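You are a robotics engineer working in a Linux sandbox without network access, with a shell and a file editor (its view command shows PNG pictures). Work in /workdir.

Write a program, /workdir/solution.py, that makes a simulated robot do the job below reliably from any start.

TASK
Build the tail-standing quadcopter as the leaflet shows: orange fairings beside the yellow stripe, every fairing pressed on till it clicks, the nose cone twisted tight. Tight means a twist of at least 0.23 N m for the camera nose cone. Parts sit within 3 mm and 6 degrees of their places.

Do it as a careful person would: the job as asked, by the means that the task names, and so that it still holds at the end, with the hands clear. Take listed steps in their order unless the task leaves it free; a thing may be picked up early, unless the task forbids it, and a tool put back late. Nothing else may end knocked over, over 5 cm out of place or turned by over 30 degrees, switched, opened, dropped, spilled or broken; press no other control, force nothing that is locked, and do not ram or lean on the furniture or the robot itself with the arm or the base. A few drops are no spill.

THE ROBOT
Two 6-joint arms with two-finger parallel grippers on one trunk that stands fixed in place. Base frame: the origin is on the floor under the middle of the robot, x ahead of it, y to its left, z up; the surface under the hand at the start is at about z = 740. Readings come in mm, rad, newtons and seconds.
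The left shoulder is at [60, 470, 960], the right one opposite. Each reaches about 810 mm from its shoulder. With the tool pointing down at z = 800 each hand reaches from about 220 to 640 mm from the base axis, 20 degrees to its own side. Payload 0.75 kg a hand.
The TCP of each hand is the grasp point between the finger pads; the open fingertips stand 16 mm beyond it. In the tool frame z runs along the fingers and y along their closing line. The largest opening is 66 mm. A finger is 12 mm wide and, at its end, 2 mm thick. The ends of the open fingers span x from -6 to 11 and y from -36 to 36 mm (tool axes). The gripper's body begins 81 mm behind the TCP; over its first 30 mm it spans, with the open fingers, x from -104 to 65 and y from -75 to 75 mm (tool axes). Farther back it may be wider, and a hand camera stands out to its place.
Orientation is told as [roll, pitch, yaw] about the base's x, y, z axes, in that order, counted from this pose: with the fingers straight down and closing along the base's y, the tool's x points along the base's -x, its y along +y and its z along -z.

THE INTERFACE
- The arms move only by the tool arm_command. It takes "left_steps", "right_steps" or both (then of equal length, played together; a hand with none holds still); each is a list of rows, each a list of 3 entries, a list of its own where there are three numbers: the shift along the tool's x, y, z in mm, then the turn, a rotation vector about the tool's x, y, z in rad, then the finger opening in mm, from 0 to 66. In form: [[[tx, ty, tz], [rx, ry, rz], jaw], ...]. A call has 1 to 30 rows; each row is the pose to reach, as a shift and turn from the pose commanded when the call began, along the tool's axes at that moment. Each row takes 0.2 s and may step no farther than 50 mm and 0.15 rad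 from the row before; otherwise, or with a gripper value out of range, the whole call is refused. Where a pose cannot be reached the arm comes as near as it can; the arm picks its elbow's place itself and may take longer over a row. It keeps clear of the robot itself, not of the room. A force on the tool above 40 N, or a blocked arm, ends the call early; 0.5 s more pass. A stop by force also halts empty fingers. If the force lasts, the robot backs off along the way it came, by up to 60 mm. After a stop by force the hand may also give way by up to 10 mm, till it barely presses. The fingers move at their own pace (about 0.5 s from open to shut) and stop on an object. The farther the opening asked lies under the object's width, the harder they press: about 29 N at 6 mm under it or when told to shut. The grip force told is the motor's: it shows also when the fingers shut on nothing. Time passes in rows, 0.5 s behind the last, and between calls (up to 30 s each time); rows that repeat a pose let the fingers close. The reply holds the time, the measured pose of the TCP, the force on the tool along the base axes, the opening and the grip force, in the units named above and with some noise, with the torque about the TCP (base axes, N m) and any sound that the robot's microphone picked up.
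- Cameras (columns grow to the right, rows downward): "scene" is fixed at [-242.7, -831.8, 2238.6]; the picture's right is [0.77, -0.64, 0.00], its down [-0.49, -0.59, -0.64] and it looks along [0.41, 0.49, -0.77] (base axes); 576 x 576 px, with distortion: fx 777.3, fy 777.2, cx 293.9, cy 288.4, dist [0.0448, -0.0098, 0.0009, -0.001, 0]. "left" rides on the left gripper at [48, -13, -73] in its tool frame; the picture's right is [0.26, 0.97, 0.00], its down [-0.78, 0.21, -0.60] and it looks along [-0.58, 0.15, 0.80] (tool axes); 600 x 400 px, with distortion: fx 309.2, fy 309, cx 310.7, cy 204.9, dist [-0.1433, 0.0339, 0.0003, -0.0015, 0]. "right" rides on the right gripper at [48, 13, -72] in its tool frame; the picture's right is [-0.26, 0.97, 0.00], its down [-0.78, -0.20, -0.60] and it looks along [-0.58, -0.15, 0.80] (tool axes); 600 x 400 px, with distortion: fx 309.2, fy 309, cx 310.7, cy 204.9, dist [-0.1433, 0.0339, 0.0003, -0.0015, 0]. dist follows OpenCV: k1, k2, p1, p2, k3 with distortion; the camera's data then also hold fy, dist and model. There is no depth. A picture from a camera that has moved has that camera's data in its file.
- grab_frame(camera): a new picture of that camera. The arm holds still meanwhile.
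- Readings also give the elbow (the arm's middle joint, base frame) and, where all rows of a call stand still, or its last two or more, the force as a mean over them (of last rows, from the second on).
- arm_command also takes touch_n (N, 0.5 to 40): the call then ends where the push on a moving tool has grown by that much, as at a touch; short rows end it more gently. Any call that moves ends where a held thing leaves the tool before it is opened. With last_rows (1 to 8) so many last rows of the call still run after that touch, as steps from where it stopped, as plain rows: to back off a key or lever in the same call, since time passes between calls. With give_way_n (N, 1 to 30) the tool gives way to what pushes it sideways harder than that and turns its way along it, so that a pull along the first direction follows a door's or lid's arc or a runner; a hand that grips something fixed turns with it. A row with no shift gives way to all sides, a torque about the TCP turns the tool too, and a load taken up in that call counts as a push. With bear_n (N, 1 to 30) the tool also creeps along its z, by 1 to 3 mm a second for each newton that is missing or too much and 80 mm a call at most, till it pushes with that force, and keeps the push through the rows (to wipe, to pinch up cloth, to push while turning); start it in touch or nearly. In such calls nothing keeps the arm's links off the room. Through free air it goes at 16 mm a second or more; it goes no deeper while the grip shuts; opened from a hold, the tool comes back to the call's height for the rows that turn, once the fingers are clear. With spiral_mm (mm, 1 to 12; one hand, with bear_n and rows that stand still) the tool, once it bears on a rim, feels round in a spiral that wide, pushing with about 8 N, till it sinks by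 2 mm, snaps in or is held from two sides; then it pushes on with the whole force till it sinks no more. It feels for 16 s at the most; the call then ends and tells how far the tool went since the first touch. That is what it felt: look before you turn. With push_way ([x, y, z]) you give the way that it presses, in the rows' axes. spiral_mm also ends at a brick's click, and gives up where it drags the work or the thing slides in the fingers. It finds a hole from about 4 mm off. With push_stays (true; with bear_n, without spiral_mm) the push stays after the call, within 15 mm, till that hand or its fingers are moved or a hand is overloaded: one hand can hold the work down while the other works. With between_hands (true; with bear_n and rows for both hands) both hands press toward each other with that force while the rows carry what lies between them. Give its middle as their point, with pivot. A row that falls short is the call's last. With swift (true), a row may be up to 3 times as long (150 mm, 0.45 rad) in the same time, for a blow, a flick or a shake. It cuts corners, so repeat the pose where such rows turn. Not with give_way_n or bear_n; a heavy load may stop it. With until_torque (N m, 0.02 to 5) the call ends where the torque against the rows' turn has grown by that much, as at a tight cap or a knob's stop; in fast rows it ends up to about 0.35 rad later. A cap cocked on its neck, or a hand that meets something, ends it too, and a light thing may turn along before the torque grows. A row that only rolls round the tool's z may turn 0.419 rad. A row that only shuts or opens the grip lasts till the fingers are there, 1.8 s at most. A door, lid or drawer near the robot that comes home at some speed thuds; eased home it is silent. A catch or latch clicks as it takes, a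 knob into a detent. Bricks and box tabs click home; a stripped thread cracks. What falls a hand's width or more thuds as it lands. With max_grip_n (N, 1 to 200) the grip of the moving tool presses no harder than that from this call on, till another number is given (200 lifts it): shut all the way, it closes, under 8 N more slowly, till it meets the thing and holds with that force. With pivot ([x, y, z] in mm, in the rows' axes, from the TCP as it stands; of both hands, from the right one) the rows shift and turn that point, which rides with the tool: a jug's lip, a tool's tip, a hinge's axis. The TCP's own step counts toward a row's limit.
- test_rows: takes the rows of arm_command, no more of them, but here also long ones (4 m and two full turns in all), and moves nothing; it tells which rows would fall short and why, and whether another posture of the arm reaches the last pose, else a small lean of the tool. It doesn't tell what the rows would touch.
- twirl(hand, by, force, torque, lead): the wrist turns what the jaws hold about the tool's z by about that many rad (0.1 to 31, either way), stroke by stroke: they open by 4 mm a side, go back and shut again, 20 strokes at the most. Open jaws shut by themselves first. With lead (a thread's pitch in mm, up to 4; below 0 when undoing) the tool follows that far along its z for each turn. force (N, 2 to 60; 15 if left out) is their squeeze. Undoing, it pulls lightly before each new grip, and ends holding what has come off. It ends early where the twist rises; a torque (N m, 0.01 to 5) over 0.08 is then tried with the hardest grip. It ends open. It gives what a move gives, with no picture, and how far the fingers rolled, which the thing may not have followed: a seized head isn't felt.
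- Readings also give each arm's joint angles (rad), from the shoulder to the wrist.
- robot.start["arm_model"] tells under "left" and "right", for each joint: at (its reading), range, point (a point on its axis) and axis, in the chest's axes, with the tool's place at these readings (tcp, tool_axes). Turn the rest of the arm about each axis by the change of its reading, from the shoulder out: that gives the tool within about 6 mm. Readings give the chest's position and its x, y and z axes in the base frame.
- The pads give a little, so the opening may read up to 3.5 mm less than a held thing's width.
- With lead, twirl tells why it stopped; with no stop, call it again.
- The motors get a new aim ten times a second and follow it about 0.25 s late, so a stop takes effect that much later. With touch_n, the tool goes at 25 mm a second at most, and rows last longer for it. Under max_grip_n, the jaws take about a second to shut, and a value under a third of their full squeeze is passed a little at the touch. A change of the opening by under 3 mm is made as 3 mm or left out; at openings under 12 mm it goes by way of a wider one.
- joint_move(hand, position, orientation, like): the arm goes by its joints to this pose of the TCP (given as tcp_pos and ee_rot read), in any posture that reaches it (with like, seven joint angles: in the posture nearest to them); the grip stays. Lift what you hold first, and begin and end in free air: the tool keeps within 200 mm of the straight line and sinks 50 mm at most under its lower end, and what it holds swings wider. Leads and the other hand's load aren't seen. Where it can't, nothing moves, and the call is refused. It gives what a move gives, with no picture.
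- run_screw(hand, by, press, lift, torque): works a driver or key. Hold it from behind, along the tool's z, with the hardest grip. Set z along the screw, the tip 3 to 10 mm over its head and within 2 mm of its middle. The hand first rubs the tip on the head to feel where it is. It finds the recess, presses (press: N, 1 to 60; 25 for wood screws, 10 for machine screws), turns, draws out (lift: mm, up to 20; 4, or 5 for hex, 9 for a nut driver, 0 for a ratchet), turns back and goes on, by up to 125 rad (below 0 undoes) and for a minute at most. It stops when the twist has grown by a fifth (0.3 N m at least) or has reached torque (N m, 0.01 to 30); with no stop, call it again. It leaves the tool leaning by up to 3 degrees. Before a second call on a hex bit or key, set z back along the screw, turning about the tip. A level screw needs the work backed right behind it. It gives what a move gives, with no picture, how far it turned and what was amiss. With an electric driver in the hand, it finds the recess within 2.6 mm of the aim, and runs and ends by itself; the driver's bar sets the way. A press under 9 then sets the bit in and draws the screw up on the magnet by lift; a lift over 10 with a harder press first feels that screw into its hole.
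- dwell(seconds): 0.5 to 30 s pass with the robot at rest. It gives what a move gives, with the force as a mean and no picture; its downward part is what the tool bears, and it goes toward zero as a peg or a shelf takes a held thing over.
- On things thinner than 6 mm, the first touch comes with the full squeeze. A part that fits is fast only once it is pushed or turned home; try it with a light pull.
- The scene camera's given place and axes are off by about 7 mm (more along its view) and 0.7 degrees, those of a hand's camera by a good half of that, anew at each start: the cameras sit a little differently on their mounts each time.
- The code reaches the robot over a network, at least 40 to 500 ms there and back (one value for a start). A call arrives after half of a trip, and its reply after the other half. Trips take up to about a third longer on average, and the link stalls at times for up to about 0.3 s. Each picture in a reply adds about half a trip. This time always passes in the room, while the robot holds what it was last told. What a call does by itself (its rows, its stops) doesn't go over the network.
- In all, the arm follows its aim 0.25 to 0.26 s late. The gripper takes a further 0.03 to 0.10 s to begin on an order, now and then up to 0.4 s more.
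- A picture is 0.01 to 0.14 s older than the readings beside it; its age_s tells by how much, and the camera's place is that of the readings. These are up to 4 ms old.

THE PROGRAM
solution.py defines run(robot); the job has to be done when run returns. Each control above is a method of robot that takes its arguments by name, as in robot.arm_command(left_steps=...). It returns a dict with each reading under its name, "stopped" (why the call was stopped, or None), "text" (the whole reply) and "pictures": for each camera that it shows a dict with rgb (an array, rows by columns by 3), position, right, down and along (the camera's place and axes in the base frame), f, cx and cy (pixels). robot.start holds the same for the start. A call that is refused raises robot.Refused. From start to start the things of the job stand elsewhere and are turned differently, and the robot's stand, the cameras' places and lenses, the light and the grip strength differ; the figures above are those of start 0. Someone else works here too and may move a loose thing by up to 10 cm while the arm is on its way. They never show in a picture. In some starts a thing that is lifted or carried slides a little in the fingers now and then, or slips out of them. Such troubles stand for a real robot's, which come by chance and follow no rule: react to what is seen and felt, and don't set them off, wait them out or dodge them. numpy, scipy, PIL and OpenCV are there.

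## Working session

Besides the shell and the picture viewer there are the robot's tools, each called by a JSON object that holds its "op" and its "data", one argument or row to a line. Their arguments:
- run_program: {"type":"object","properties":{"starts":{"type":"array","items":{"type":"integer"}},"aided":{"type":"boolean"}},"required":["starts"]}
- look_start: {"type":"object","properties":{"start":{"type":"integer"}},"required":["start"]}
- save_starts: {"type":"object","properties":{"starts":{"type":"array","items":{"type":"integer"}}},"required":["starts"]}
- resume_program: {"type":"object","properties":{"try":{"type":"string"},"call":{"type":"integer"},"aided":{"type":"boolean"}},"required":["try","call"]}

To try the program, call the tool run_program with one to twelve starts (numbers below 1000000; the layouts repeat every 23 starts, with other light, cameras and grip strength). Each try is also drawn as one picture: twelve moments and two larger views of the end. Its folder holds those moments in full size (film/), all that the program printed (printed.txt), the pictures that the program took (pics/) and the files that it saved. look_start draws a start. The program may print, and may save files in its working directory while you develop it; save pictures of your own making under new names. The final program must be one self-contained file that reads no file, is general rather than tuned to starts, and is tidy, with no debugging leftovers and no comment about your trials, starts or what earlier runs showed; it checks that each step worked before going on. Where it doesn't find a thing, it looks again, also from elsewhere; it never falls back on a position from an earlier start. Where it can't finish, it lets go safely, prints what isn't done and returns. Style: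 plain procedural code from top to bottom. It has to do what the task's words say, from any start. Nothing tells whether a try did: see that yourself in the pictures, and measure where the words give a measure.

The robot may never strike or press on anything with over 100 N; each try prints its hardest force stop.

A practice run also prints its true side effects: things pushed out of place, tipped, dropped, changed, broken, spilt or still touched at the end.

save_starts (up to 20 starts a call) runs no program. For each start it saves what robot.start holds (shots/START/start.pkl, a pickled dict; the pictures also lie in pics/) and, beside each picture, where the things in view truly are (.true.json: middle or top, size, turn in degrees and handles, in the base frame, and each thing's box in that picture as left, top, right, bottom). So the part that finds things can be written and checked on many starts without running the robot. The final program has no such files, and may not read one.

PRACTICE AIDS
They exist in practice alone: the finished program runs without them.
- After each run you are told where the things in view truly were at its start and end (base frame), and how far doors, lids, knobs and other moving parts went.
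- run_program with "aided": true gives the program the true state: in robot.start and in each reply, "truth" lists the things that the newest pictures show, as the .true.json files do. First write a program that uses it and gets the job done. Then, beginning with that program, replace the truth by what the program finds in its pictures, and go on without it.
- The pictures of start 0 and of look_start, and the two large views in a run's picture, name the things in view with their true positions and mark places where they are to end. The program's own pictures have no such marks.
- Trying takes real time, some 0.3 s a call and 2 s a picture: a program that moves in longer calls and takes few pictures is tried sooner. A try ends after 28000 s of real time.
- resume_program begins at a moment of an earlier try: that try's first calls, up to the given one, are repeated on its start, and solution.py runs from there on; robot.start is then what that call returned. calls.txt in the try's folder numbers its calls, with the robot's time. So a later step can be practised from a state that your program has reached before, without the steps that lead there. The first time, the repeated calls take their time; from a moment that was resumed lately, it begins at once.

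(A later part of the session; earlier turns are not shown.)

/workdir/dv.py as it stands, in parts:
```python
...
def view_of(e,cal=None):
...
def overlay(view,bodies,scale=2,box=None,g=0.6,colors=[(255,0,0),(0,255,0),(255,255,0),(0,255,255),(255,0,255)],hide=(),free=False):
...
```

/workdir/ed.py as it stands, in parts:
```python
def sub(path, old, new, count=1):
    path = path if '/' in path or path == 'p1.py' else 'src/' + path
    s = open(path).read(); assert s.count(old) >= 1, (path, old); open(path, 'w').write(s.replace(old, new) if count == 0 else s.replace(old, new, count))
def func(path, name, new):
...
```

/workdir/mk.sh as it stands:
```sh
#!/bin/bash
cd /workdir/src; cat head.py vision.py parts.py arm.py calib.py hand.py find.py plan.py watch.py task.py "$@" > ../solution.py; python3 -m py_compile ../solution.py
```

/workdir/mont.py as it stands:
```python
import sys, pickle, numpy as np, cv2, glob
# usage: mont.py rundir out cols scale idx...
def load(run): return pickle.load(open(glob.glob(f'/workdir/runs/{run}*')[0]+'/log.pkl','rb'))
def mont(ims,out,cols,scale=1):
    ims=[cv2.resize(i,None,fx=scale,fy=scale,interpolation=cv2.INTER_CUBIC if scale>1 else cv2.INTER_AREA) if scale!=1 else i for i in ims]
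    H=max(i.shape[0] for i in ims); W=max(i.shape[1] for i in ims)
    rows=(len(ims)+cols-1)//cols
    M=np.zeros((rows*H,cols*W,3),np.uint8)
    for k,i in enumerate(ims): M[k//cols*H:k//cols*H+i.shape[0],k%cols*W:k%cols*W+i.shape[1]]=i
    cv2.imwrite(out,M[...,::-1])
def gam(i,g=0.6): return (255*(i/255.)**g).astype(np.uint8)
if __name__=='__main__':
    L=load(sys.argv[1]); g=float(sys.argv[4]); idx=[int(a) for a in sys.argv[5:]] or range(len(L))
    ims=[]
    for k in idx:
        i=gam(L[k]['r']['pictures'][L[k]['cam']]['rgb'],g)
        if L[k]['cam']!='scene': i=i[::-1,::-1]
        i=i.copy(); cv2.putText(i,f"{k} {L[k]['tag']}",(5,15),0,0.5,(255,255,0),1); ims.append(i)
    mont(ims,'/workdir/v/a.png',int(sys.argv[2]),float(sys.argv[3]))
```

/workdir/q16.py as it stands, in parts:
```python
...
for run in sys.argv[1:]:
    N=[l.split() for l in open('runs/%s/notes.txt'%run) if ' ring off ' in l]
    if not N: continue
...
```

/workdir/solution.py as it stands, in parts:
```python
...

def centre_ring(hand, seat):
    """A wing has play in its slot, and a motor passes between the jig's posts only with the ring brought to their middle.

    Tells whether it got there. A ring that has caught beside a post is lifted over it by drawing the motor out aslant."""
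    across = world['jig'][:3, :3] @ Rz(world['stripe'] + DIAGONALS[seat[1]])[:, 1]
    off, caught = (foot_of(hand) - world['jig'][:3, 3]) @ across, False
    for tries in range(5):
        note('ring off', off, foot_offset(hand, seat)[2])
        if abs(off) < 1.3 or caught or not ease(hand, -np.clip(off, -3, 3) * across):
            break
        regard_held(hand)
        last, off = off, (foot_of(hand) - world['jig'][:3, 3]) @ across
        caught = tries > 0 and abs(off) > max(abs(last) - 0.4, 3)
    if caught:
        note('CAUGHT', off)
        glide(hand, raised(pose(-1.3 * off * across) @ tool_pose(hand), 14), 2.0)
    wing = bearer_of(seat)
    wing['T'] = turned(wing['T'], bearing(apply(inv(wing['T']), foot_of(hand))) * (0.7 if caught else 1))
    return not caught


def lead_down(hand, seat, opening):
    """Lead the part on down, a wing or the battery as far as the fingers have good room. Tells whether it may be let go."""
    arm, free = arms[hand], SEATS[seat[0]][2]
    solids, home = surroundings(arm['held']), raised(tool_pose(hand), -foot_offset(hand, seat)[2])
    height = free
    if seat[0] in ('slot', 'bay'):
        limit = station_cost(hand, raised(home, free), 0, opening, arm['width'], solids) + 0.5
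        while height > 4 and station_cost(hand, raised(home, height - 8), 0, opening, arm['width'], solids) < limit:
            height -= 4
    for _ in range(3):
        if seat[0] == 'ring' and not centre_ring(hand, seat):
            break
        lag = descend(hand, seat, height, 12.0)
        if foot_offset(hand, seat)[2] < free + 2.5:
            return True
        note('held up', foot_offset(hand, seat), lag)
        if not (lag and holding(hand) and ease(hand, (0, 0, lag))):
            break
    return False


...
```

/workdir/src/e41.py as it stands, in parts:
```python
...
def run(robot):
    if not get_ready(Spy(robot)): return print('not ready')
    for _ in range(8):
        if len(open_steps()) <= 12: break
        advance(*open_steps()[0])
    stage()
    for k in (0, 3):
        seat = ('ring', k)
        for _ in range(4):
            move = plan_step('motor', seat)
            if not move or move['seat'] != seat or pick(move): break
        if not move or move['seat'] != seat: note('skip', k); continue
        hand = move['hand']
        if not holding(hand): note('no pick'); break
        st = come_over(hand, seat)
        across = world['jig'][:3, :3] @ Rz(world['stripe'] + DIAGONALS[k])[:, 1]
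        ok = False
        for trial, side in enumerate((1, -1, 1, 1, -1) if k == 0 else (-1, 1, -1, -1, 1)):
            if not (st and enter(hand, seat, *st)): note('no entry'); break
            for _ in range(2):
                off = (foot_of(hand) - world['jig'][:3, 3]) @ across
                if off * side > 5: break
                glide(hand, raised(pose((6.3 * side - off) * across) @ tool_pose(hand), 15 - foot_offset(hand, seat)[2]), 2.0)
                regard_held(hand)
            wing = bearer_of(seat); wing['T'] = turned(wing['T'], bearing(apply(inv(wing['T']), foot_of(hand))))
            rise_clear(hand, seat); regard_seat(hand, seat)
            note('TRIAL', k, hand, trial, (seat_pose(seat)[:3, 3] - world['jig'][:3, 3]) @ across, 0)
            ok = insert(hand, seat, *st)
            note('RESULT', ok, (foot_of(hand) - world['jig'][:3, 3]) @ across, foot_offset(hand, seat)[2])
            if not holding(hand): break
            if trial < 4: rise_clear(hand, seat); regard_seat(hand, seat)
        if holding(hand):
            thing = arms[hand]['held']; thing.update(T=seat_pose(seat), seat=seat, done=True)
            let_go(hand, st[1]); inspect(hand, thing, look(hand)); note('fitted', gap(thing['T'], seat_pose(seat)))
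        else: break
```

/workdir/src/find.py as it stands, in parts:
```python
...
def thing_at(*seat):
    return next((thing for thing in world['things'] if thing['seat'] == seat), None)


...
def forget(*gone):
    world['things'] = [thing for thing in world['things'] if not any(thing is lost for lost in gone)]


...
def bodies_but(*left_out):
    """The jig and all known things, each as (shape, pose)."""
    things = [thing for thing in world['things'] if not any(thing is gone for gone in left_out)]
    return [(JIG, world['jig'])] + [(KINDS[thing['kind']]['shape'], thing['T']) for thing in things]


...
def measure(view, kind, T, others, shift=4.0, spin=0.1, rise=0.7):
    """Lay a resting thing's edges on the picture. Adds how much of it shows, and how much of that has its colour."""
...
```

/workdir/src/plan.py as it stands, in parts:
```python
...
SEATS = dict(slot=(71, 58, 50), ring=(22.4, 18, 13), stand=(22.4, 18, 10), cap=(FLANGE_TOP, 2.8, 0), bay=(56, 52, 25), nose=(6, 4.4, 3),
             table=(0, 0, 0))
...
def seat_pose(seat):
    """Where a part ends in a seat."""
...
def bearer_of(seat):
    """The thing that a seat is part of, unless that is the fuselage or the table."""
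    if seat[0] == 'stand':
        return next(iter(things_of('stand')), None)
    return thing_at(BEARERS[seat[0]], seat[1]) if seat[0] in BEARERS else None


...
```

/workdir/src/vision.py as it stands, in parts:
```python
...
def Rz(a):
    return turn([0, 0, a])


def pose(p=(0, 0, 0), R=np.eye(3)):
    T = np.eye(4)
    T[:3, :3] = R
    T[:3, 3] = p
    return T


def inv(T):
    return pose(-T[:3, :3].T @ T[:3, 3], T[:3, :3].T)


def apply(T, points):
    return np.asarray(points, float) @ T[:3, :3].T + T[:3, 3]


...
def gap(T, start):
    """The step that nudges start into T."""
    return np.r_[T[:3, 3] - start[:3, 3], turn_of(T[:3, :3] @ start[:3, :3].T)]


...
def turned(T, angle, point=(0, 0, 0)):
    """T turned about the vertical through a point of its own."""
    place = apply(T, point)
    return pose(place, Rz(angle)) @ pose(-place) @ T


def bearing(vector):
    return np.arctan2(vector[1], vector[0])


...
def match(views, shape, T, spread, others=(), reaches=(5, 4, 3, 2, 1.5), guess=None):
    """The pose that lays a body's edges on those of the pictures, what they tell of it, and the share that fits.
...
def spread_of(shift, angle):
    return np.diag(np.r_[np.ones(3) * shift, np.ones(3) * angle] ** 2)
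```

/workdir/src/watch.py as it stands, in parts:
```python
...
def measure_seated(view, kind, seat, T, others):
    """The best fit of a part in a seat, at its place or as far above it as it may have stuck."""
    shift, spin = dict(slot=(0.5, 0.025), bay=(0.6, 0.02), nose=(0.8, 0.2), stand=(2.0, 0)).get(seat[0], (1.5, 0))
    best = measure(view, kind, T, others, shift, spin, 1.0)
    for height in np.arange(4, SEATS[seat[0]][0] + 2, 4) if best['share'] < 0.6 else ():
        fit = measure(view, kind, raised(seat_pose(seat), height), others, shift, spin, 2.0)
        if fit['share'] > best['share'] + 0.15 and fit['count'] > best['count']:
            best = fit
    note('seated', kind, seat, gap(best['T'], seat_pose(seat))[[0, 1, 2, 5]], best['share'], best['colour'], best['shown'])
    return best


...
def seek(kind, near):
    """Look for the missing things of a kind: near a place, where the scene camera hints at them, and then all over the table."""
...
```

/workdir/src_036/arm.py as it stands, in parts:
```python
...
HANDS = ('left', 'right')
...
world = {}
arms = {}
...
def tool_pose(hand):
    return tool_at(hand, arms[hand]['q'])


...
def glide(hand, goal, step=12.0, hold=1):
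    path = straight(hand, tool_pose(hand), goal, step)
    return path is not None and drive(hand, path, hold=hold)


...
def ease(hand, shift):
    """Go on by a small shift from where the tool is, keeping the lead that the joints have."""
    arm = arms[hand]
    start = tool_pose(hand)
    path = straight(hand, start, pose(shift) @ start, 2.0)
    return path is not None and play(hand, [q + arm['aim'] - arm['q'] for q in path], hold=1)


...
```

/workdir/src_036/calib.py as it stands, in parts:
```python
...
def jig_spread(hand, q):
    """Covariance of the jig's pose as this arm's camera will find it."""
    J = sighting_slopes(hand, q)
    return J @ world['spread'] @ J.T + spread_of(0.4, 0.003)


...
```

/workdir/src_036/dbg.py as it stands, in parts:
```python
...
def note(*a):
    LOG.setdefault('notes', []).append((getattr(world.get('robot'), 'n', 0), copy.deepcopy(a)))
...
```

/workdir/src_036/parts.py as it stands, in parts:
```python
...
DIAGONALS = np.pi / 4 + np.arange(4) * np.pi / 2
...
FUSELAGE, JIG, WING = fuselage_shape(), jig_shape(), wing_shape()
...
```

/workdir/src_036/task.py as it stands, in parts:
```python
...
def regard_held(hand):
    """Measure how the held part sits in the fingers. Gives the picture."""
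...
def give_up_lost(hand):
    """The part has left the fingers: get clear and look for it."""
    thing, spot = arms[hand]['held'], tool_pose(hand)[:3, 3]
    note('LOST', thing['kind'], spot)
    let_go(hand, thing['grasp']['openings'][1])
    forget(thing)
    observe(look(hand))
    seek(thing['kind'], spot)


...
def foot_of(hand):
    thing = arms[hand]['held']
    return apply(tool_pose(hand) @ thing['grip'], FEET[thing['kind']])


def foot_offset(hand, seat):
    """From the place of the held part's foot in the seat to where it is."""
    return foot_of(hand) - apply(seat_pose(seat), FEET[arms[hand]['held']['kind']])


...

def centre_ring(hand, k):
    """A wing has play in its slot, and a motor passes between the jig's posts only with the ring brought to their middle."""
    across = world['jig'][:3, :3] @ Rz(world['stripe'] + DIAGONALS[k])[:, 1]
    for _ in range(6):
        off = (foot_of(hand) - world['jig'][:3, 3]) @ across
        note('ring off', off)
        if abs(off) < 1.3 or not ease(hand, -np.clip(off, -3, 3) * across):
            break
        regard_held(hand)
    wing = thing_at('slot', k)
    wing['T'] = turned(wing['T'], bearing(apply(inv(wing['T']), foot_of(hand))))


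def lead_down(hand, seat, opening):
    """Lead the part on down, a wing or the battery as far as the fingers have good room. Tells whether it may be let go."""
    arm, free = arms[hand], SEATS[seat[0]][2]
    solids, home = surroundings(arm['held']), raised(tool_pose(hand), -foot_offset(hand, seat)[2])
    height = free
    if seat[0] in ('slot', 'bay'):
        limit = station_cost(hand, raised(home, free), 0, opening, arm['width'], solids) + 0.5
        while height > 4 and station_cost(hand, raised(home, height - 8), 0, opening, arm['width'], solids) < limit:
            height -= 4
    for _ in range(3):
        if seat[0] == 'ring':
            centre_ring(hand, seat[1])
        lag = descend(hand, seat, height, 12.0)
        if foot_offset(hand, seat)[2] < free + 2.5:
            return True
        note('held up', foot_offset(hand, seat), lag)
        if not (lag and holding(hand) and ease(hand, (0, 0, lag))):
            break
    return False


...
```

```bash
cd /workdir && cat > q17.py <<'E'
from dv import *
run=sys.argv[1]; L=load(run); a,b=int(sys.argv[2]),int(sys.argv[3])
for e in L:
    if a<=e['n']<=b and e['cam'] in HANDS:
        v=view_of(e); jig=world['jig']
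        others=bodies_but()[1:]
        f=match([v],JIG,jig,spread_of(4,0.01),others,(9,7,6,5,4,3,2,1.5))
        if f['count']>60:
            top=apply(f['T'],[0,0,100])-apply(jig,[0,0,100])
            print(e['n'],e['cam'],'off',top,'cam axes',top@v['T'][:3,:3],'rot',gap(f['T'],jig)[3:]*100,'share %.2f %d'%(f['share'],f['count']),'q',v['q'],'doubt %.2f'%np.sqrt(np.trace(jig_spread(e['cam'],v['q'])[:3,:3])))
E
python3 q17.py 038_start120 5 135
```

```text
8 right off [3.74 2.14 1.  ] cam axes [-1.26  2.85  3.14] rot [0.11 1.95 1.16] share 0.14 151 q [ 0.81  0.43  1.4   0.01  0.89 -0.26] doubt 38.79
10 right off [-0.84 -3.12 -3.65] cam axes [ 3.38 -2.99 -1.85] rot [-1.23  0.77 -0.65] share 0.79 818 q [ 0.45  0.49  1.54  0.91  0.7  -2.43] doubt 9.59
12 right off [1.32 0.43 0.53] cam axes [ 1.32 -0.09  0.66] rot [0.83 0.24 0.62] share 0.74 941 q [ 1.01  0.41  1.62 -0.69  0.46  2.32] doubt 4.38
14 right off [ 0.28 -0.39  0.23] cam axes [-0.51  0.03  0.17] rot [-0.1  -0.17 -0.14] share 0.75 884 q [ 1.2   0.88  0.84 -0.77  1.44  0.64] doubt 1.37
16 right off [-0.29  0.13  0.57] cam axes [ 0.43 -0.07 -0.48] rot [-0.03 -0.02  0.07] share 0.79 995 q [0.52 0.86 0.63 0.6  1.56 0.21] doubt 0.99
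18 right off [ 0.16 -0.    0.01] cam axes [-0.12 -0.1   0.06] rot [ 0.11 -0.08 -0.08] share 0.76 948 q [ 1.01  0.4   1.63 -0.88  0.71 -0.44] doubt 0.82
20 right off [-0.07  0.39  0.08] cam axes [0.19 0.1  0.35] rot [-0.04 -0.09  0.12] share 0.76 910 q [ 0.37  0.87  0.84  0.79  1.45 -1.08] doubt 0.79
22 right off [-0.07  0.35 -0.4 ] cam axes [ 0.09 -0.08  0.52] rot [0.16 0.03 0.01] share 0.78 953 q [ 0.56  0.41  1.62  0.72  0.46 -2.79] doubt 0.77
24 right off [-0.39  0.05 -0.03] cam axes [ 0.25 -0.21 -0.22] rot [ 0.11 -0.26  0.04] share 0.72 398 q [ 0.56  0.31  1.54  0.01  1.   -0.22] doubt 0.82
26 right off [-0.69 -0.82 -0.33] cam axes [-0.26 -0.89 -0.62] rot [ 0.38 -0.29 -0.3 ] share 0.67 842 q [ 0.62 -0.25  2.23  0.01  0.88 -0.22] doubt 0.94
31 left off [ 1.26 -2.04 -5.11] cam axes [-0.52 -3.37  4.5 ] rot [-2.93  1.77  0.77] share 0.17 181 q [-0.8   0.41  1.42 -0.    0.88  0.25] doubt 36.06
33 left off [ 1.41 -3.35  2.12] cam axes [3.11 1.48 2.42] rot [-0.93  0.2  -0.59] share 0.75 801 q [-0.41  0.49  1.54 -0.97  0.75  2.45] doubt 8.63
35 left off [-2.64  1.04 -1.71] cam axes [ 3.19  0.1  -0.9 ] rot [ 0.78 -0.19  0.4 ] share 0.73 917 q [-0.98  0.4   1.6   0.61  0.52 -2.29] doubt 4.17
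37 left off [-0.51 -0.86 -0.69] cam axes [-1.1   0.5  -0.07] rot [ 0.05  0.26 -0.2 ] share 0.73 842 q [-1.22  1.06  0.6   0.89  1.7  -0.03] doubt 1.63
39 left off [0.07 0.17 0.15] cam axes [ 0.07  0.15 -0.17] rot [-0.33 -0.09  0.32] share 0.75 978 q [-0.47  0.85  0.65 -0.69  1.59 -0.13] doubt 0.96
41 left off [ 0.05 -0.67 -0.01] cam axes [0.04 0.38 0.55] rot [ 0.09  0.1  -0.12] share 0.73 824 q [-0.98  0.35  1.94  1.52  0.61 -0.34] doubt 0.89
44 left off [ 0.   -0.82  0.24] cam axes [0.54 0.06 0.66] rot [-0.1  -0.26 -0.08] share 0.75 823 q [-0.4   0.45  1.77 -1.62  0.6  -2.65] doubt 0.79
47 left off [ 0.64 -0.19  0.16] cam axes [0.4  0.52 0.2 ] rot [-0.01 -0.11  0.06] share 0.72 871 q [-0.32  0.89  0.81 -0.89  1.51  1.15] doubt 0.78
49 left off [-0.08  0.14 -0.57] cam axes [ 0.08 -0.54  0.23] rot [ 0.18 -0.03 -0.02] share 0.79 391 q [-0.51  0.29  1.57 -0.11  1.03  0.31] doubt 0.81
51 left off [-2.21  1.76 -0.6 ] cam axes [ 0.12 -2.18 -1.89] rot [-0.35 -0.14 -0.39] share 0.68 842 q [-0.56 -0.28  2.25 -0.12  0.92  0.33] doubt 0.92
53 left off [-1.07  1.52 -2.4 ] cam axes [ 1.22 -2.64  0.87] rot [ 0.26 -0.14 -0.68] share 0.90 63 q [-0.18  0.11  1.7  -0.1   1.28  0.31] doubt 1.08
70 left off [ 0.57  0.2  -3.79] cam axes [-0.33 -1.79  3.38] rot [-0.08  0.56  0.19] share 0.61 88 q [-0.78  0.54  1.55 -0.1   1.1  -1.3 ] doubt 0.88
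77 left off [ 0.29  0.53 -4.4 ] cam axes [ 0.09 -2.12  3.9 ] rot [-0.02  0.26  0.4 ] share 0.70 116 q [-0.78  0.48  1.52 -0.1   1.19 -1.31] doubt 0.87
81 right off [-1.58  0.56 -0.41] cam axes [ 0.95 -0.99 -1.04] rot [-0.48 -0.68  0.3 ] share 0.58 184 q [ 1.27  0.81  1.13 -0.5   0.83  1.05] doubt 0.82
83 right off [ 0.16 -0.3  -2.02] cam axes [-0.64 -1.83  0.66] rot [-0.03  0.33 -0.12] share 0.57 104 q [ 1.24  0.96  1.   -0.56  0.76  1.07] doubt 0.82
88 right off [-0.09  0.21 -1.41] cam axes [ 0.01 -1.38  0.37] rot [-0.02 -0.02  0.2 ] share 0.69 220 q [ 1.22  1.05  0.87 -0.58  0.77  1.06] doubt 0.83
90 right off [-0.01 -0.01  0.29] cam axes [ 0.05  0.27 -0.1 ] rot [ 0.15 -0.16  0.29] share 0.72 111 q [0.78 0.8  0.79 0.03 0.92 0.03] doubt 0.76
101 right off [-0.08 -0.49  0.19] cam axes [-0.32  0.15 -0.4 ] rot [ 0.25 -0.33  0.29] share 0.58 120 q [0.78 0.92 0.77 0.04 0.77 0.01] doubt 0.76
106 right off [-0.12 -0.    0.21] cam axes [ 0.1   0.15 -0.17] rot [-0.1  -0.27  0.38] share 0.73 320 q [0.78 0.66 1.   0.04 0.9  0.01] doubt 0.74
110 left off [-0.26  0.57  0.05] cam axes [ 0.26 -0.3  -0.48] rot [0.01 0.06 0.48] share 0.73 462 q [-0.67  0.78  0.87 -0.1   1.23  0.3 ] doubt 0.73
112 left off [-0.28  0.25 -0.46] cam axes [-0.16 -0.57 -0.11] rot [ 0.37 -0.23  0.18] share 0.64 363 q [-0.54  0.69  1.15 -0.44  0.95  1.03] doubt 0.73
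114 left off [-0.28  0.23 -0.18] cam axes [ 0.14 -0.3  -0.22] rot [0.15 0.05 0.39] share 0.74 517 q [-0.81  0.66  1.19  0.23  0.93 -0.45] doubt 0.74
125 left off [-0.46  0.8  -2.33] cam axes [ 0.98 -1.46  1.79] rot [-0.2  -1.62  0.83] share 0.59 94 q [-0.87  0.51  1.61  0.09  1.04 -1.5 ] doubt 0.87
132 left off [ 0.53  0.46 -4.28] cam axes [ 0.14 -2.57  3.49] rot [0.03 0.24 0.36] share 0.64 108 q [-0.89  0.45  1.58  0.09  1.12 -1.5 ] doubt 0.87
```

```bash
cd /workdir && cat > q18.py <<'E'
from dv import *
L=load('038_start120'); ims=[]
for e in L:
    if e['n'] in (110,112,114):
        v=view_of(e); T=seat_pose(('slot',0)); t=thing_at('slot',0)
        print(e['n'],gap(world['fuselage'],world['jig']), gap(t['T'],T))
        others=bodies_but(t)
        for sh,sp in ((0.5,0.025),(1.5,0.05),(3,0.1)):
            f=measure(v,'wing',T,others,sh,sp,1.0); print('   ',gap(f['T'],T),f['share'],f['count'])
        f=match([v],WING,T,spread_of(2,0.04),others,(9,7,5,4,3,2,1.5)); print('  free',gap(f['T'],T),f['share'],f['count'])
        g=match([v],FUSELAGE,world['jig'],spread_of(1,0.03),[(WING,f['T'])],(9,7,5,4,3,2,1.5)); print('  fus',gap(g['T'],world['jig']),g['share'],g['count'])
        ims.append(cv2.resize(overlay(v,[(JIG,world['jig']),(WING,T)],3,(apply(T,[30,0,30]),260,260),0.5),(600,600)))
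mont(ims,'v/a.png',3)
E
python3 q18.py
```

```text
110 [-0.17 -0.53  0.2   0.   -0.    0.  ] [0. 0. 0. 0. 0. 0.]
    [ 0.01  0.27 -1.18 -0.    0.   -0.01] 0.20473527038272554 55.89272881448407
    [-0.87  1.23 -0.32 -0.    0.   -0.02] 0.20481507889349365 57.553037169071715
    [ 0.6   0.65 -0.43 -0.    0.    0.08] 0.6834317654873243 193.4111896329128
  free [-2.16  2.77  0.56  0.02  0.03  0.04] 0.7368817049244916 210.0112859034801
  fus [-0.44  0.42  0.01 -0.    0.    0.01] 0.7728224772545916 242.6662578579418
112 [-0.17 -0.53  0.2   0.   -0.    0.  ] [0. 0. 0. 0. 0. 0.]
    [-0.37 -0.76 -1.15 -0.    0.   -0.  ] 0.25508387620941786 79.33108550112895
    [-0.2  -1.21 -1.36 -0.    0.    0.  ] 0.2623295987877152 80.53518682782857
    [ 0.12  0.72 -0.44 -0.    0.    0.07] 0.6831161160548646 220.64650548572126
  free [-2.72  3.24  0.62  0.01  0.03  0.02] 0.649610913210304 210.4739358801385
  fus [-0.27  0.47 -0.59  0.    0.    0.02] 0.6525615310759569 215.99786678614174
114 [-0.17 -0.53  0.2   0.   -0.    0.  ] [0. 0. 0. 0. 0. 0.]
    [ 0.05  0.14 -0.79 -0.    0.   -0.01] 0.28804318158347286 70.85862266953433
    [-0.09  0.21 -0.73 -0.    0.   -0.01] 0.29078245777436074 71.53248461249274
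    [-3.2   2.49  0.71 -0.    0.    0.03] 0.690761522374393 179.5979958173422
  free [-4.28  2.49  1.39  0.02  0.03  0.04] 0.7450544340368477 193.7141528495804
  fus [-0.55  0.67 -0.15  0.    0.    0.01] 0.8259609611838709 373.33435445510963
```

View /workdir/v/a.png

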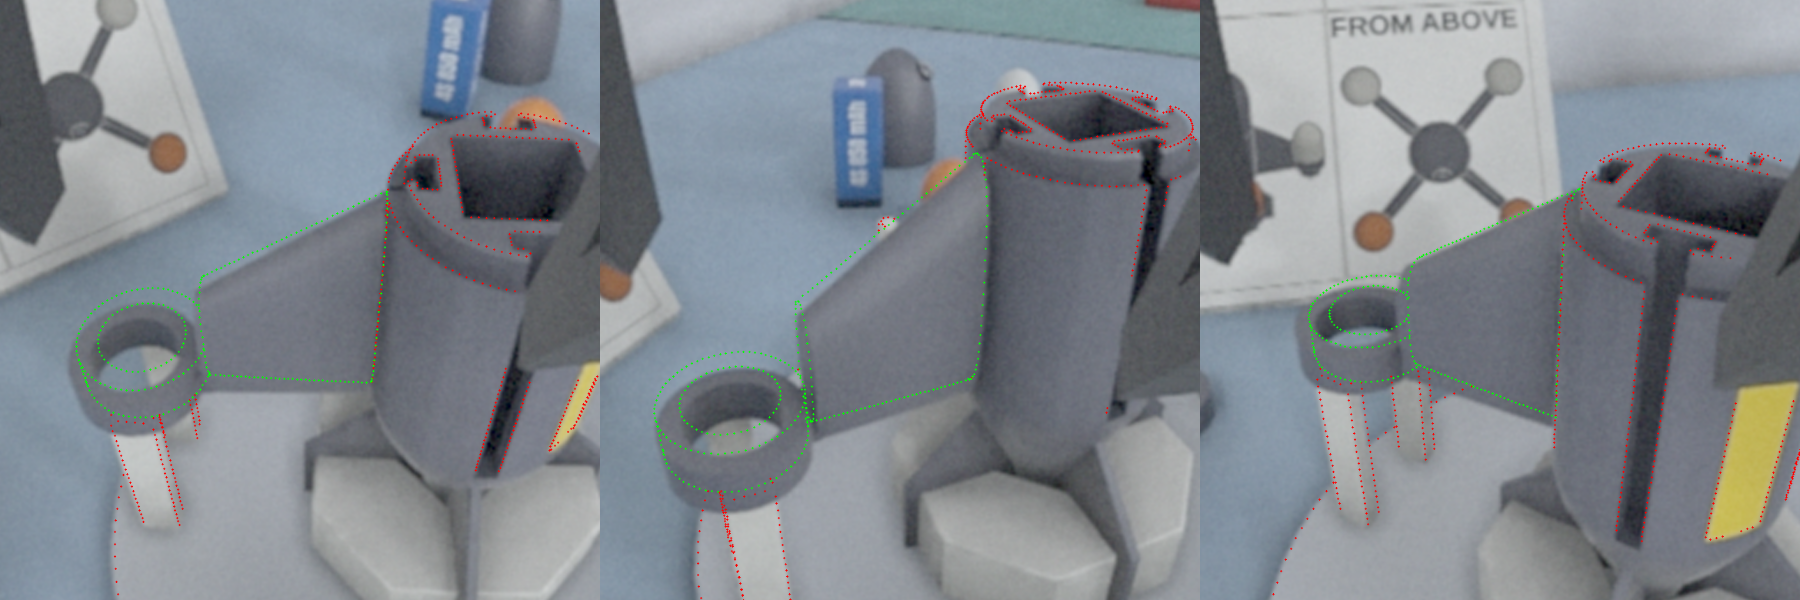

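```bash
cd /workdir && cat > /tmp/ed12.py <<'E'
from ed import *
func('task.py','centre_ring','''def centre_ring(hand, seat):
    """A wing has play in its slot, and a motor passes between the jig's posts only with the ring brought to their middle.

    A ring that is far out catches beside a post, so the motor draws it across on a rising way."""
    across = world['jig'][:3, :3] @ Rz(world['stripe'] + DIAGONALS[seat[1]])[:, 1]

    def way_to_middle():
        return (world['jig'][:3, 3] - foot_of(hand)) @ across * across

    for _ in range(6):
        off = np.linalg.norm(way_to_middle())
        note('ring off', -way_to_middle() @ across, foot_offset(hand, seat)[2])
        if off < 1.3 or foot_offset(hand, seat)[2] > SEATS['ring'][0] - 1:
            break
        if off < 3.2:
            ease(hand, way_to_middle())
        else:
            for height, share in ((12, 0), (19, 1), (13, 1)):
                glide(hand, pose(share * way_to_middle() + [0, 0, height - foot_offset(hand, seat)[2]]) @ tool_pose(hand), 2.0)
                note('   drawn', -way_to_middle() @ across, foot_offset(hand, seat)[2])
        regard_held(hand)
    wing = bearer_of(seat)
    wing['T'] = turned(wing['T'], bearing(apply(inv(wing['T']), foot_of(hand))))
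''')
sub('task.py',"""        if seat[0] == 'ring' and not centre_ring(hand, seat):
            break
""","""        if seat[0] == 'ring':
            centre_ring(hand, seat)
""")
sub('task.py',"""        forget(thing)
    note('fitted',""","""        forget(thing)
        seek(thing['kind'], seat_pose(seat)[:3, 3])
    note('fitted',""")
sub('watch.py','''    """The best fit of a part in a seat, at its place or as far above it as it may have stuck."""''','''    """The best fit of a part in a seat: near T, swung as far as a wing's play allows, or as high as it may have stuck."""''')
sub('watch.py',"""    for height in np.arange(4, SEATS[seat[0]][0] + 2, 4) if best['share'] < 0.6 else ():
""","""    for swing in np.arange(-0.09, 0.1, 0.03) if seat[0] == 'slot' else ():
        fit = measure(view, kind, turned(seat_pose(seat), swing), others, shift, spin, 1.0)
        if fit['count'] > 1.1 * best['count'] + 3:
            best = fit
    for height in np.arange(4, SEATS[seat[0]][0] + 2, 4) if best['share'] < 0.6 else ():
""")
E
python3 /tmp/ed12.py; sed -i 's/((1, -1, 1, 1, -1) if k == 0 else (-1, 1, -1, -1, 1))/((1, -1, 1) if k == 0 else (-1, 1, -1))/; s/if trial < 4: rise/if trial < 2: rise/' src/e41.py; sed -i "s/        seat = ('ring', k)/        seat = ('ring', k)\n        if not seat_exists(seat): break/" src/e41.py; ./mk.sh dbg.py e41.py; python3 lint.py | grep -v "unused local"; cat > q19.py <<'E'
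# re-measure seated wings in logged pictures with the present code
from dv import *
for run in sys.argv[1:]:
    L={e['n']:e for e in load(run)}; out=[]
    for l in open('runs/%s/notes.txt'%run):
        w=l.replace('[',' ').replace(']',' ').split()
        if w[1:3]==['seated','wing'] and int(w[0]) in L:
            e=L[int(w[0])]; v=view_of(e); seat=('slot',int(w[3][-2])); t=thing_at(*seat)
            if not t: continue
            for h in HANDS:
                if arms[h]['held']: arms[h]['held']['T']=tool_pose(h)@arms[h]['held']['grip']
            f=measure_seated(v,'wing',seat,t['T'],bodies_but(t)); g=gap(f['T'],seat_pose(seat))
            if abs(g[5]-float(w[7]))>0.012: out.append('%s: %s/%s -> %.2f/%.2f n%d sh%.2f'%(w[0],w[7],w[8],g[5],f['share'],f['count'],f['shown']))
    print(run,len(out),' | '.join(out))
E
python3 q19.py 038_start120 038_start85 038_start101 038_start70 036_start101 036_start108 036_start113
```

```text
unused: ['D', 'build', 'checkpoint', 'finger_shape', 'os', 'restore', 'run', 'sys', 'tag', 'truth', 'wrap']
038_start120 3 110: -0.01/0.20 -> 0.08/0.69 n193 sh0.92 | 112: -0.00/0.26 -> 0.07/0.68 n220 sh0.92 | 114: -0.01/0.29 -> 0.08/0.66 n171 sh0.91
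038_start85 2 522: -0.03/0.54 -> -0.01/0.68 n184 sh0.89 | 686: 0.00/0.25 -> -0.09/0.59 n153 sh0.88
038_start101 1 512: -0.01/0.60 -> 0.00/0.68 n166 sh0.83
038_start70 1 488: 0.06/0.52 -> 0.08/0.65 n154 sh0.79
036_start101 0 
036_start108 0 
036_start113 0 
```

{"op": "run_program", "data": {
  "starts": [101,70,85,120,123]
}}

```text
start 101: the program ran to its end; ended at 706 s after 355 calls; force stops 0; side effects: none; picture: runs/039_start101/film.png
truly, at the start (base frame, mm): wing middle [547.0, 124.0, 772.0], turned -3.0 degrees; wing motor middle [347.0, -91.0, 771.0], turned 18.0 degrees; wing middle [634.0, 211.0, 772.0], turned -13.0 degrees; wing motor middle [363.0, -142.0, 771.0], turned 18.0 degrees; wing middle [554.0, 297.0, 772.0], turned 14.0 degrees; wing motor middle [380.0, -194.0, 771.0], turned 18.0 degrees; wing middle [516.0, 413.0, 772.0], turned 26.0 degrees; wing motor middle [396.0, -245.0, 771.0], turned 18.0 degrees; blue battery middle [685.0, -176.0, 777.0], turned -63.0 degrees; white fairing middle [470.0, -224.0, 761.0], turned 1.0 degrees; white fairing middle [590.0, -372.0, 761.0], turned 9.0 degrees; orange fairing middle [645.0, -105.0, 761.0], turned 7.0 degrees; orange fairing middle [540.0, -293.0, 761.0], turned 15.0 degrees; camera nose cone middle [683.0, -249.0, 778.0], turned -107.0 degrees; striped fuselage middle [525.0, 0.0, 812.0], turned -90.0 degrees; motor stand middle [371.0, -168.0, 759.0], turned -72.0 degrees
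truly, at the end (base frame, mm): wing middle [570.0, 44.0, 838.0], turned 44.0 degrees; wing motor middle [590.0, -63.0, 811.0], turned 2.0 degrees; wing middle [634.0, 211.0, 772.0], turned -13.0 degrees; wing motor middle [589.0, 63.0, 811.0], turned 29.0 degrees; wing middle [570.0, -44.0, 838.0], turned -44.0 degrees; wing motor middle [380.0, -195.0, 771.0], turned 18.0 degrees; wing middle [516.0, 413.0, 772.0], turned 26.0 degrees; wing motor middle [397.0, -246.0, 771.0], turned 18.0 degrees; blue battery middle [685.0, -176.0, 777.0], turned -63.0 degrees; white fairing middle [470.0, -224.0, 761.0], turned 1.0 degrees; white fairing middle [590.0, -372.0, 761.0], turned 9.0 degrees; orange fairing middle [645.0, -105.0, 761.0], turned 7.0 degrees; orange fairing middle [540.0, -293.0, 761.0], turned 15.0 degrees; camera nose cone middle [683.0, -249.0, 778.0], turned -107.0 degrees; striped fuselage middle [525.0, 0.0, 812.0], turned -90.0 degrees; motor stand middle [372.0, -169.0, 759.0], turned -72.0 degrees
real 976 {'joint_move': 1, 'arm_command': 790, 'grab_frame': 146, 'dwell': 1}

start 70: the program ran to its end; ended at 692 s after 383 calls; force stops 0; side effects: none; picture: runs/039_start70/film.png
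truly, at the start (base frame, mm): wing middle [577.0, 123.0, 772.0], turned -33.0 degrees; wing motor middle [320.0, -119.0, 771.0], turned 38.0 degrees; wing middle [485.0, 238.0, 772.0], turned 11.0 degrees; wing motor middle [353.0, -161.0, 771.0], turned 38.0 degrees; wing middle [579.0, 304.0, 772.0], turned -6.0 degrees; wing motor middle [386.0, -204.0, 771.0], turned 38.0 degrees; wing middle [567.0, 390.0, 772.0], turned 41.0 degrees; wing motor middle [419.0, -246.0, 771.0], turned 38.0 degrees; blue battery middle [641.0, -166.0, 777.0], turned -46.0 degrees; white fairing middle [512.0, -232.0, 761.0], turned 28.0 degrees; white fairing middle [647.0, -254.0, 761.0], turned 18.0 degrees; orange fairing middle [511.0, -145.0, 761.0], turned -5.0 degrees; orange fairing middle [514.0, -320.0, 761.0], turned -28.0 degrees; camera nose cone middle [744.0, -196.0, 778.0], turned -64.0 degrees; striped fuselage middle [525.0, 0.0, 812.0], turned -90.0 degrees; motor stand middle [370.0, -182.0, 759.0], turned -52.0 degrees
truly, at the end (base frame, mm): wing middle [577.0, 123.0, 772.0], turned -33.0 degrees; wing motor middle [319.0, -118.0, 771.0], turned 38.0 degrees; wing middle [485.0, 238.0, 772.0], turned 11.0 degrees; wing motor middle [589.0, 62.0, 811.0], turned 57.0 degrees; wing middle [570.0, 44.0, 838.0], turned 44.0 degrees; wing motor middle [385.0, -204.0, 771.0], turned 38.0 degrees; wing middle [569.0, -45.0, 838.0], turned -45.0 degrees; wing motor middle [589.0, -64.0, 811.0], turned 120.0 degrees; blue battery middle [641.0, -166.0, 777.0], turned -46.0 degrees; white fairing middle [512.0, -232.0, 761.0], turned 28.0 degrees; white fairing middle [647.0, -254.0, 761.0], turned 18.0 degrees; orange fairing middle [511.0, -145.0, 761.0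], turned -5.0 degrees; orange fairing middle [514.0, -320.0, 761.0], turned -28.0 degrees; camera nose cone middle [744.0, -196.0, 778.0], turned -64.0 degrees; striped fuselage middle [525.0, 0.0, 812.0], turned -90.0 degrees; motor stand middle [369.0, -182.0, 759.0], turned -52.0 degrees
real 972 {'joint_move': 1, 'arm_command': 799, 'grab_frame': 124, 'dwell': 1}

start 85: the program ran to its end; ended at 1057 s after 565 calls; force stops 0; side effects: none; picture: runs/039_start85/film.png
truly, at the start (base frame, mm): wing middle [420.0, 103.0, 772.0], turned -12.0 degrees; wing motor middle [428.0, -108.0, 771.0], turned 17.0 degrees; wing middle [552.0, 138.0, 772.0], turned -2.0 degrees; wing motor middle [443.0, -160.0, 771.0], turned 17.0 degrees; wing middle [503.0, 277.0, 772.0], turned -18.0 degrees; wing motor middle [459.0, -212.0, 771.0], turned 17.0 degrees; wing middle [498.0, 412.0, 772.0], turned -24.0 degrees; wing motor middle [475.0, -263.0, 771.0], turned 17.0 degrees; blue battery middle [638.0, -130.0, 777.0], turned -70.0 degrees; white fairing middle [650.0, -237.0, 761.0], turned 8.0 degrees; white fairing middle [579.0, -232.0, 761.0], turned -38.0 degrees; orange fairing middle [577.0, -146.0, 761.0], turned -3.0 degrees; orange fairing middle [587.0, -302.0, 761.0], turned 1.0 degrees; camera nose cone middle [753.0, -171.0, 778.0], turned -65.0 degrees; motor stand middle [451.0, -186.0, 759.0], turned -73.0 degrees; striped fuselage middle [525.0, 0.0, 812.0], turned -90.0 degrees
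truly, at the end (base frame, mm): wing middle [569.0, -45.0, 838.0], turned -45.0 degrees; wing motor middle [589.0, 65.0, 811.0], turned -30.0 degrees; wing middle [297.0, -163.0, 772.0], turned -91.0 degrees; wing motor middle [589.0, -64.0, 811.0], turned 86.0 degrees; wing middle [569.0, 45.0, 838.0], turned 46.0 degrees; wing motor middle [459.0, -212.0, 771.0], turned 17.0 degrees; wing middle [498.0, 412.0, 772.0], turned -24.0 degrees; wing motor middle [475.0, -264.0, 771.0], turned 17.0 degrees; blue battery middle [638.0, -130.0, 777.0], turned -70.0 degrees; white fairing middle [650.0, -237.0, 761.0], turned 8.0 degrees; white fairing middle [579.0, -232.0, 761.0], turned -38.0 degrees; orange fairing middle [577.0, -146.0, 761.0], turned -3.0 degrees; orange fairing middle [587.0, -302.0, 761.0], turned 1.0 degrees; camera nose cone middle [753.0, -171.0, 778.0], turned -65.0 degrees; striped fuselage middle [525.0, 0.0, 812.0], turned -91.0 degrees; motor stand middle [451.0, -187.0, 759.0], turned -73.0 degrees
real 1465 {'joint_move': 2, 'arm_command': 1260, 'grab_frame': 152, 'dwell': 1}

start 120: the program ran to its end; ended at 603 s after 343 calls; force stops 0; side effects: none; picture: runs/039_start120/film.png
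truly, at the start (base frame, mm): wing middle [620.0, 151.0, 772.0], turned -18.0 degrees; wing motor middle [348.0, -184.0, 771.0], turned 29.0 degrees; wing middle [609.0, 235.0, 772.0], turned 4.0 degrees; wing motor middle [374.0, -232.0, 771.0], turned 29.0 degrees; wing middle [501.0, 263.0, 772.0], turned 11.0 degrees; wing motor middle [401.0, -279.0, 771.0], turned 29.0 degrees; wing middle [538.0, 354.0, 772.0], turned 2.0 degrees; wing motor middle [427.0, -326.0, 771.0], turned 29.0 degrees; blue battery middle [682.0, -186.0, 777.0], turned -64.0 degrees; white fairing middle [522.0, -156.0, 761.0], turned -19.0 degrees; white fairing middle [634.0, -365.0, 761.0], turned 27.0 degrees; orange fairing middle [618.0, -174.0, 761.0], turned -27.0 degrees; orange fairing middle [584.0, -258.0, 761.0], turned 24.0 degrees; camera nose cone middle [692.0, -262.0, 778.0], turned -86.0 degrees; motor stand middle [388.0, -255.0, 759.0], turned -61.0 degrees; striped fuselage middle [525.0, 0.0, 812.0], turned -90.0 degrees
truly, at the end (base frame, mm): wing middle [620.0, 151.0, 772.0], turned -18.0 degrees; wing motor middle [589.0, 63.0, 811.0], turned 33.0 degrees; wing middle [569.0, -44.0, 838.0], turned -45.0 degrees; wing motor middle [374.0, -231.0, 771.0], turned 29.0 degrees; wing middle [570.0, 44.0, 838.0], turned 44.0 degrees; wing motor middle [400.0, -278.0, 771.0], turned 29.0 degrees; wing motor middle [588.0, -63.0, 811.0], turned -51.0 degrees; blue battery middle [682.0, -186.0, 777.0], turned -64.0 degrees; white fairing middle [522.0, -156.0, 761.0], turned -19.0 degrees; white fairing middle [634.0, -365.0, 761.0], turned 27.0 degrees; orange fairing middle [618.0, -174.0, 761.0], turned -27.0 degrees; orange fairing middle [584.0, -258.0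, 761.0], turned 24.0 degrees; camera nose cone middle [692.0, -262.0, 778.0], turned -86.0 degrees; striped fuselage middle [525.0, 0.0, 812.0], turned -90.0 degrees; motor stand middle [387.0, -255.0, 759.0], turned -61.0 degrees; leaflet middle [811.0, 161.0, 873.0], turned -94.0 degrees
real 841 {'joint_move': 1, 'arm_command': 685, 'grab_frame': 112, 'dwell': 1}

start 123: the program ran to its end; ended at 713 s after 415 calls; force stops 0; side effects: none; picture: runs/039_start123/film.png
truly, at the start (base frame, mm): wing middle [437.0, 128.0, 772.0], turned -13.0 degrees; wing motor middle [417.0, -146.0, 771.0], turned -2.0 degrees; wing middle [521.0, 229.0, 772.0], turned -21.0 degrees; wing motor middle [415.0, -200.0, 771.0], turned -2.0 degrees; wing middle [446.0, 296.0, 772.0], turned 2.0 degrees; wing motor middle [413.0, -254.0, 771.0], turned -2.0 degrees; wing middle [526.0, 404.0, 772.0], turned -10.0 degrees; wing motor middle [411.0, -308.0, 771.0], turned -2.0 degrees; blue battery middle [641.0, -121.0, 777.0], turned -55.0 degrees; white fairing middle [605.0, -233.0, 761.0], turned -13.0 degrees; white fairing middle [584.0, -405.0, 761.0], turned -28.0 degrees; orange fairing middle [511.0, -179.0, 761.0], turned 30.0 degrees; orange fairing middle [601.0, -327.0, 761.0], turned -30.0 degrees; camera nose cone middle [738.0, -232.0, 778.0], turned -129.0 degrees; striped fuselage middle [525.0, 0.0, 812.0], turned -90.0 degrees; motor stand middle [414.0, -227.0, 759.0], turned -92.0 degrees
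truly, at the end (base frame, mm): wing middle [569.0, -44.0, 838.0], turned -44.0 degrees; wing motor middle [589.0, 63.0, 811.0], turned -27.0 degrees; wing middle [521.0, 229.0, 772.0], turned -21.0 degrees; wing motor middle [589.0, -63.0, 811.0], turned -19.0 degrees; wing middle [570.0, 43.0, 838.0], turned 44.0 degrees; wing motor middle [413.0, -254.0, 771.0], turned -2.0 degrees; wing middle [526.0, 404.0, 772.0], turned -10.0 degrees; wing motor middle [411.0, -308.0, 771.0], turned -2.0 degrees; blue battery middle [641.0, -121.0, 777.0], turned -55.0 degrees; white fairing middle [605.0, -233.0, 761.0], turned -13.0 degrees; white fairing middle [584.0, -405.0, 761.0], turned -28.0 degrees; orange fairing middle [511.0, -179.0, 761.0], turned 30.0 degrees; orange fairing middle [601.0, -327.0, 761.0], turned -30.0 degrees; camera nose cone middle [738.0, -232.0, 778.0], turned -129.0 degrees; striped fuselage middle [525.0, 0.0, 812.0], turned -90.0 degrees; motor stand middle [414.0, -227.0, 759.0], turned -92.0 degrees
real 1055 {'joint_move': 1, 'arm_command': 886, 'grab_frame': 126, 'dwell': 0}
```

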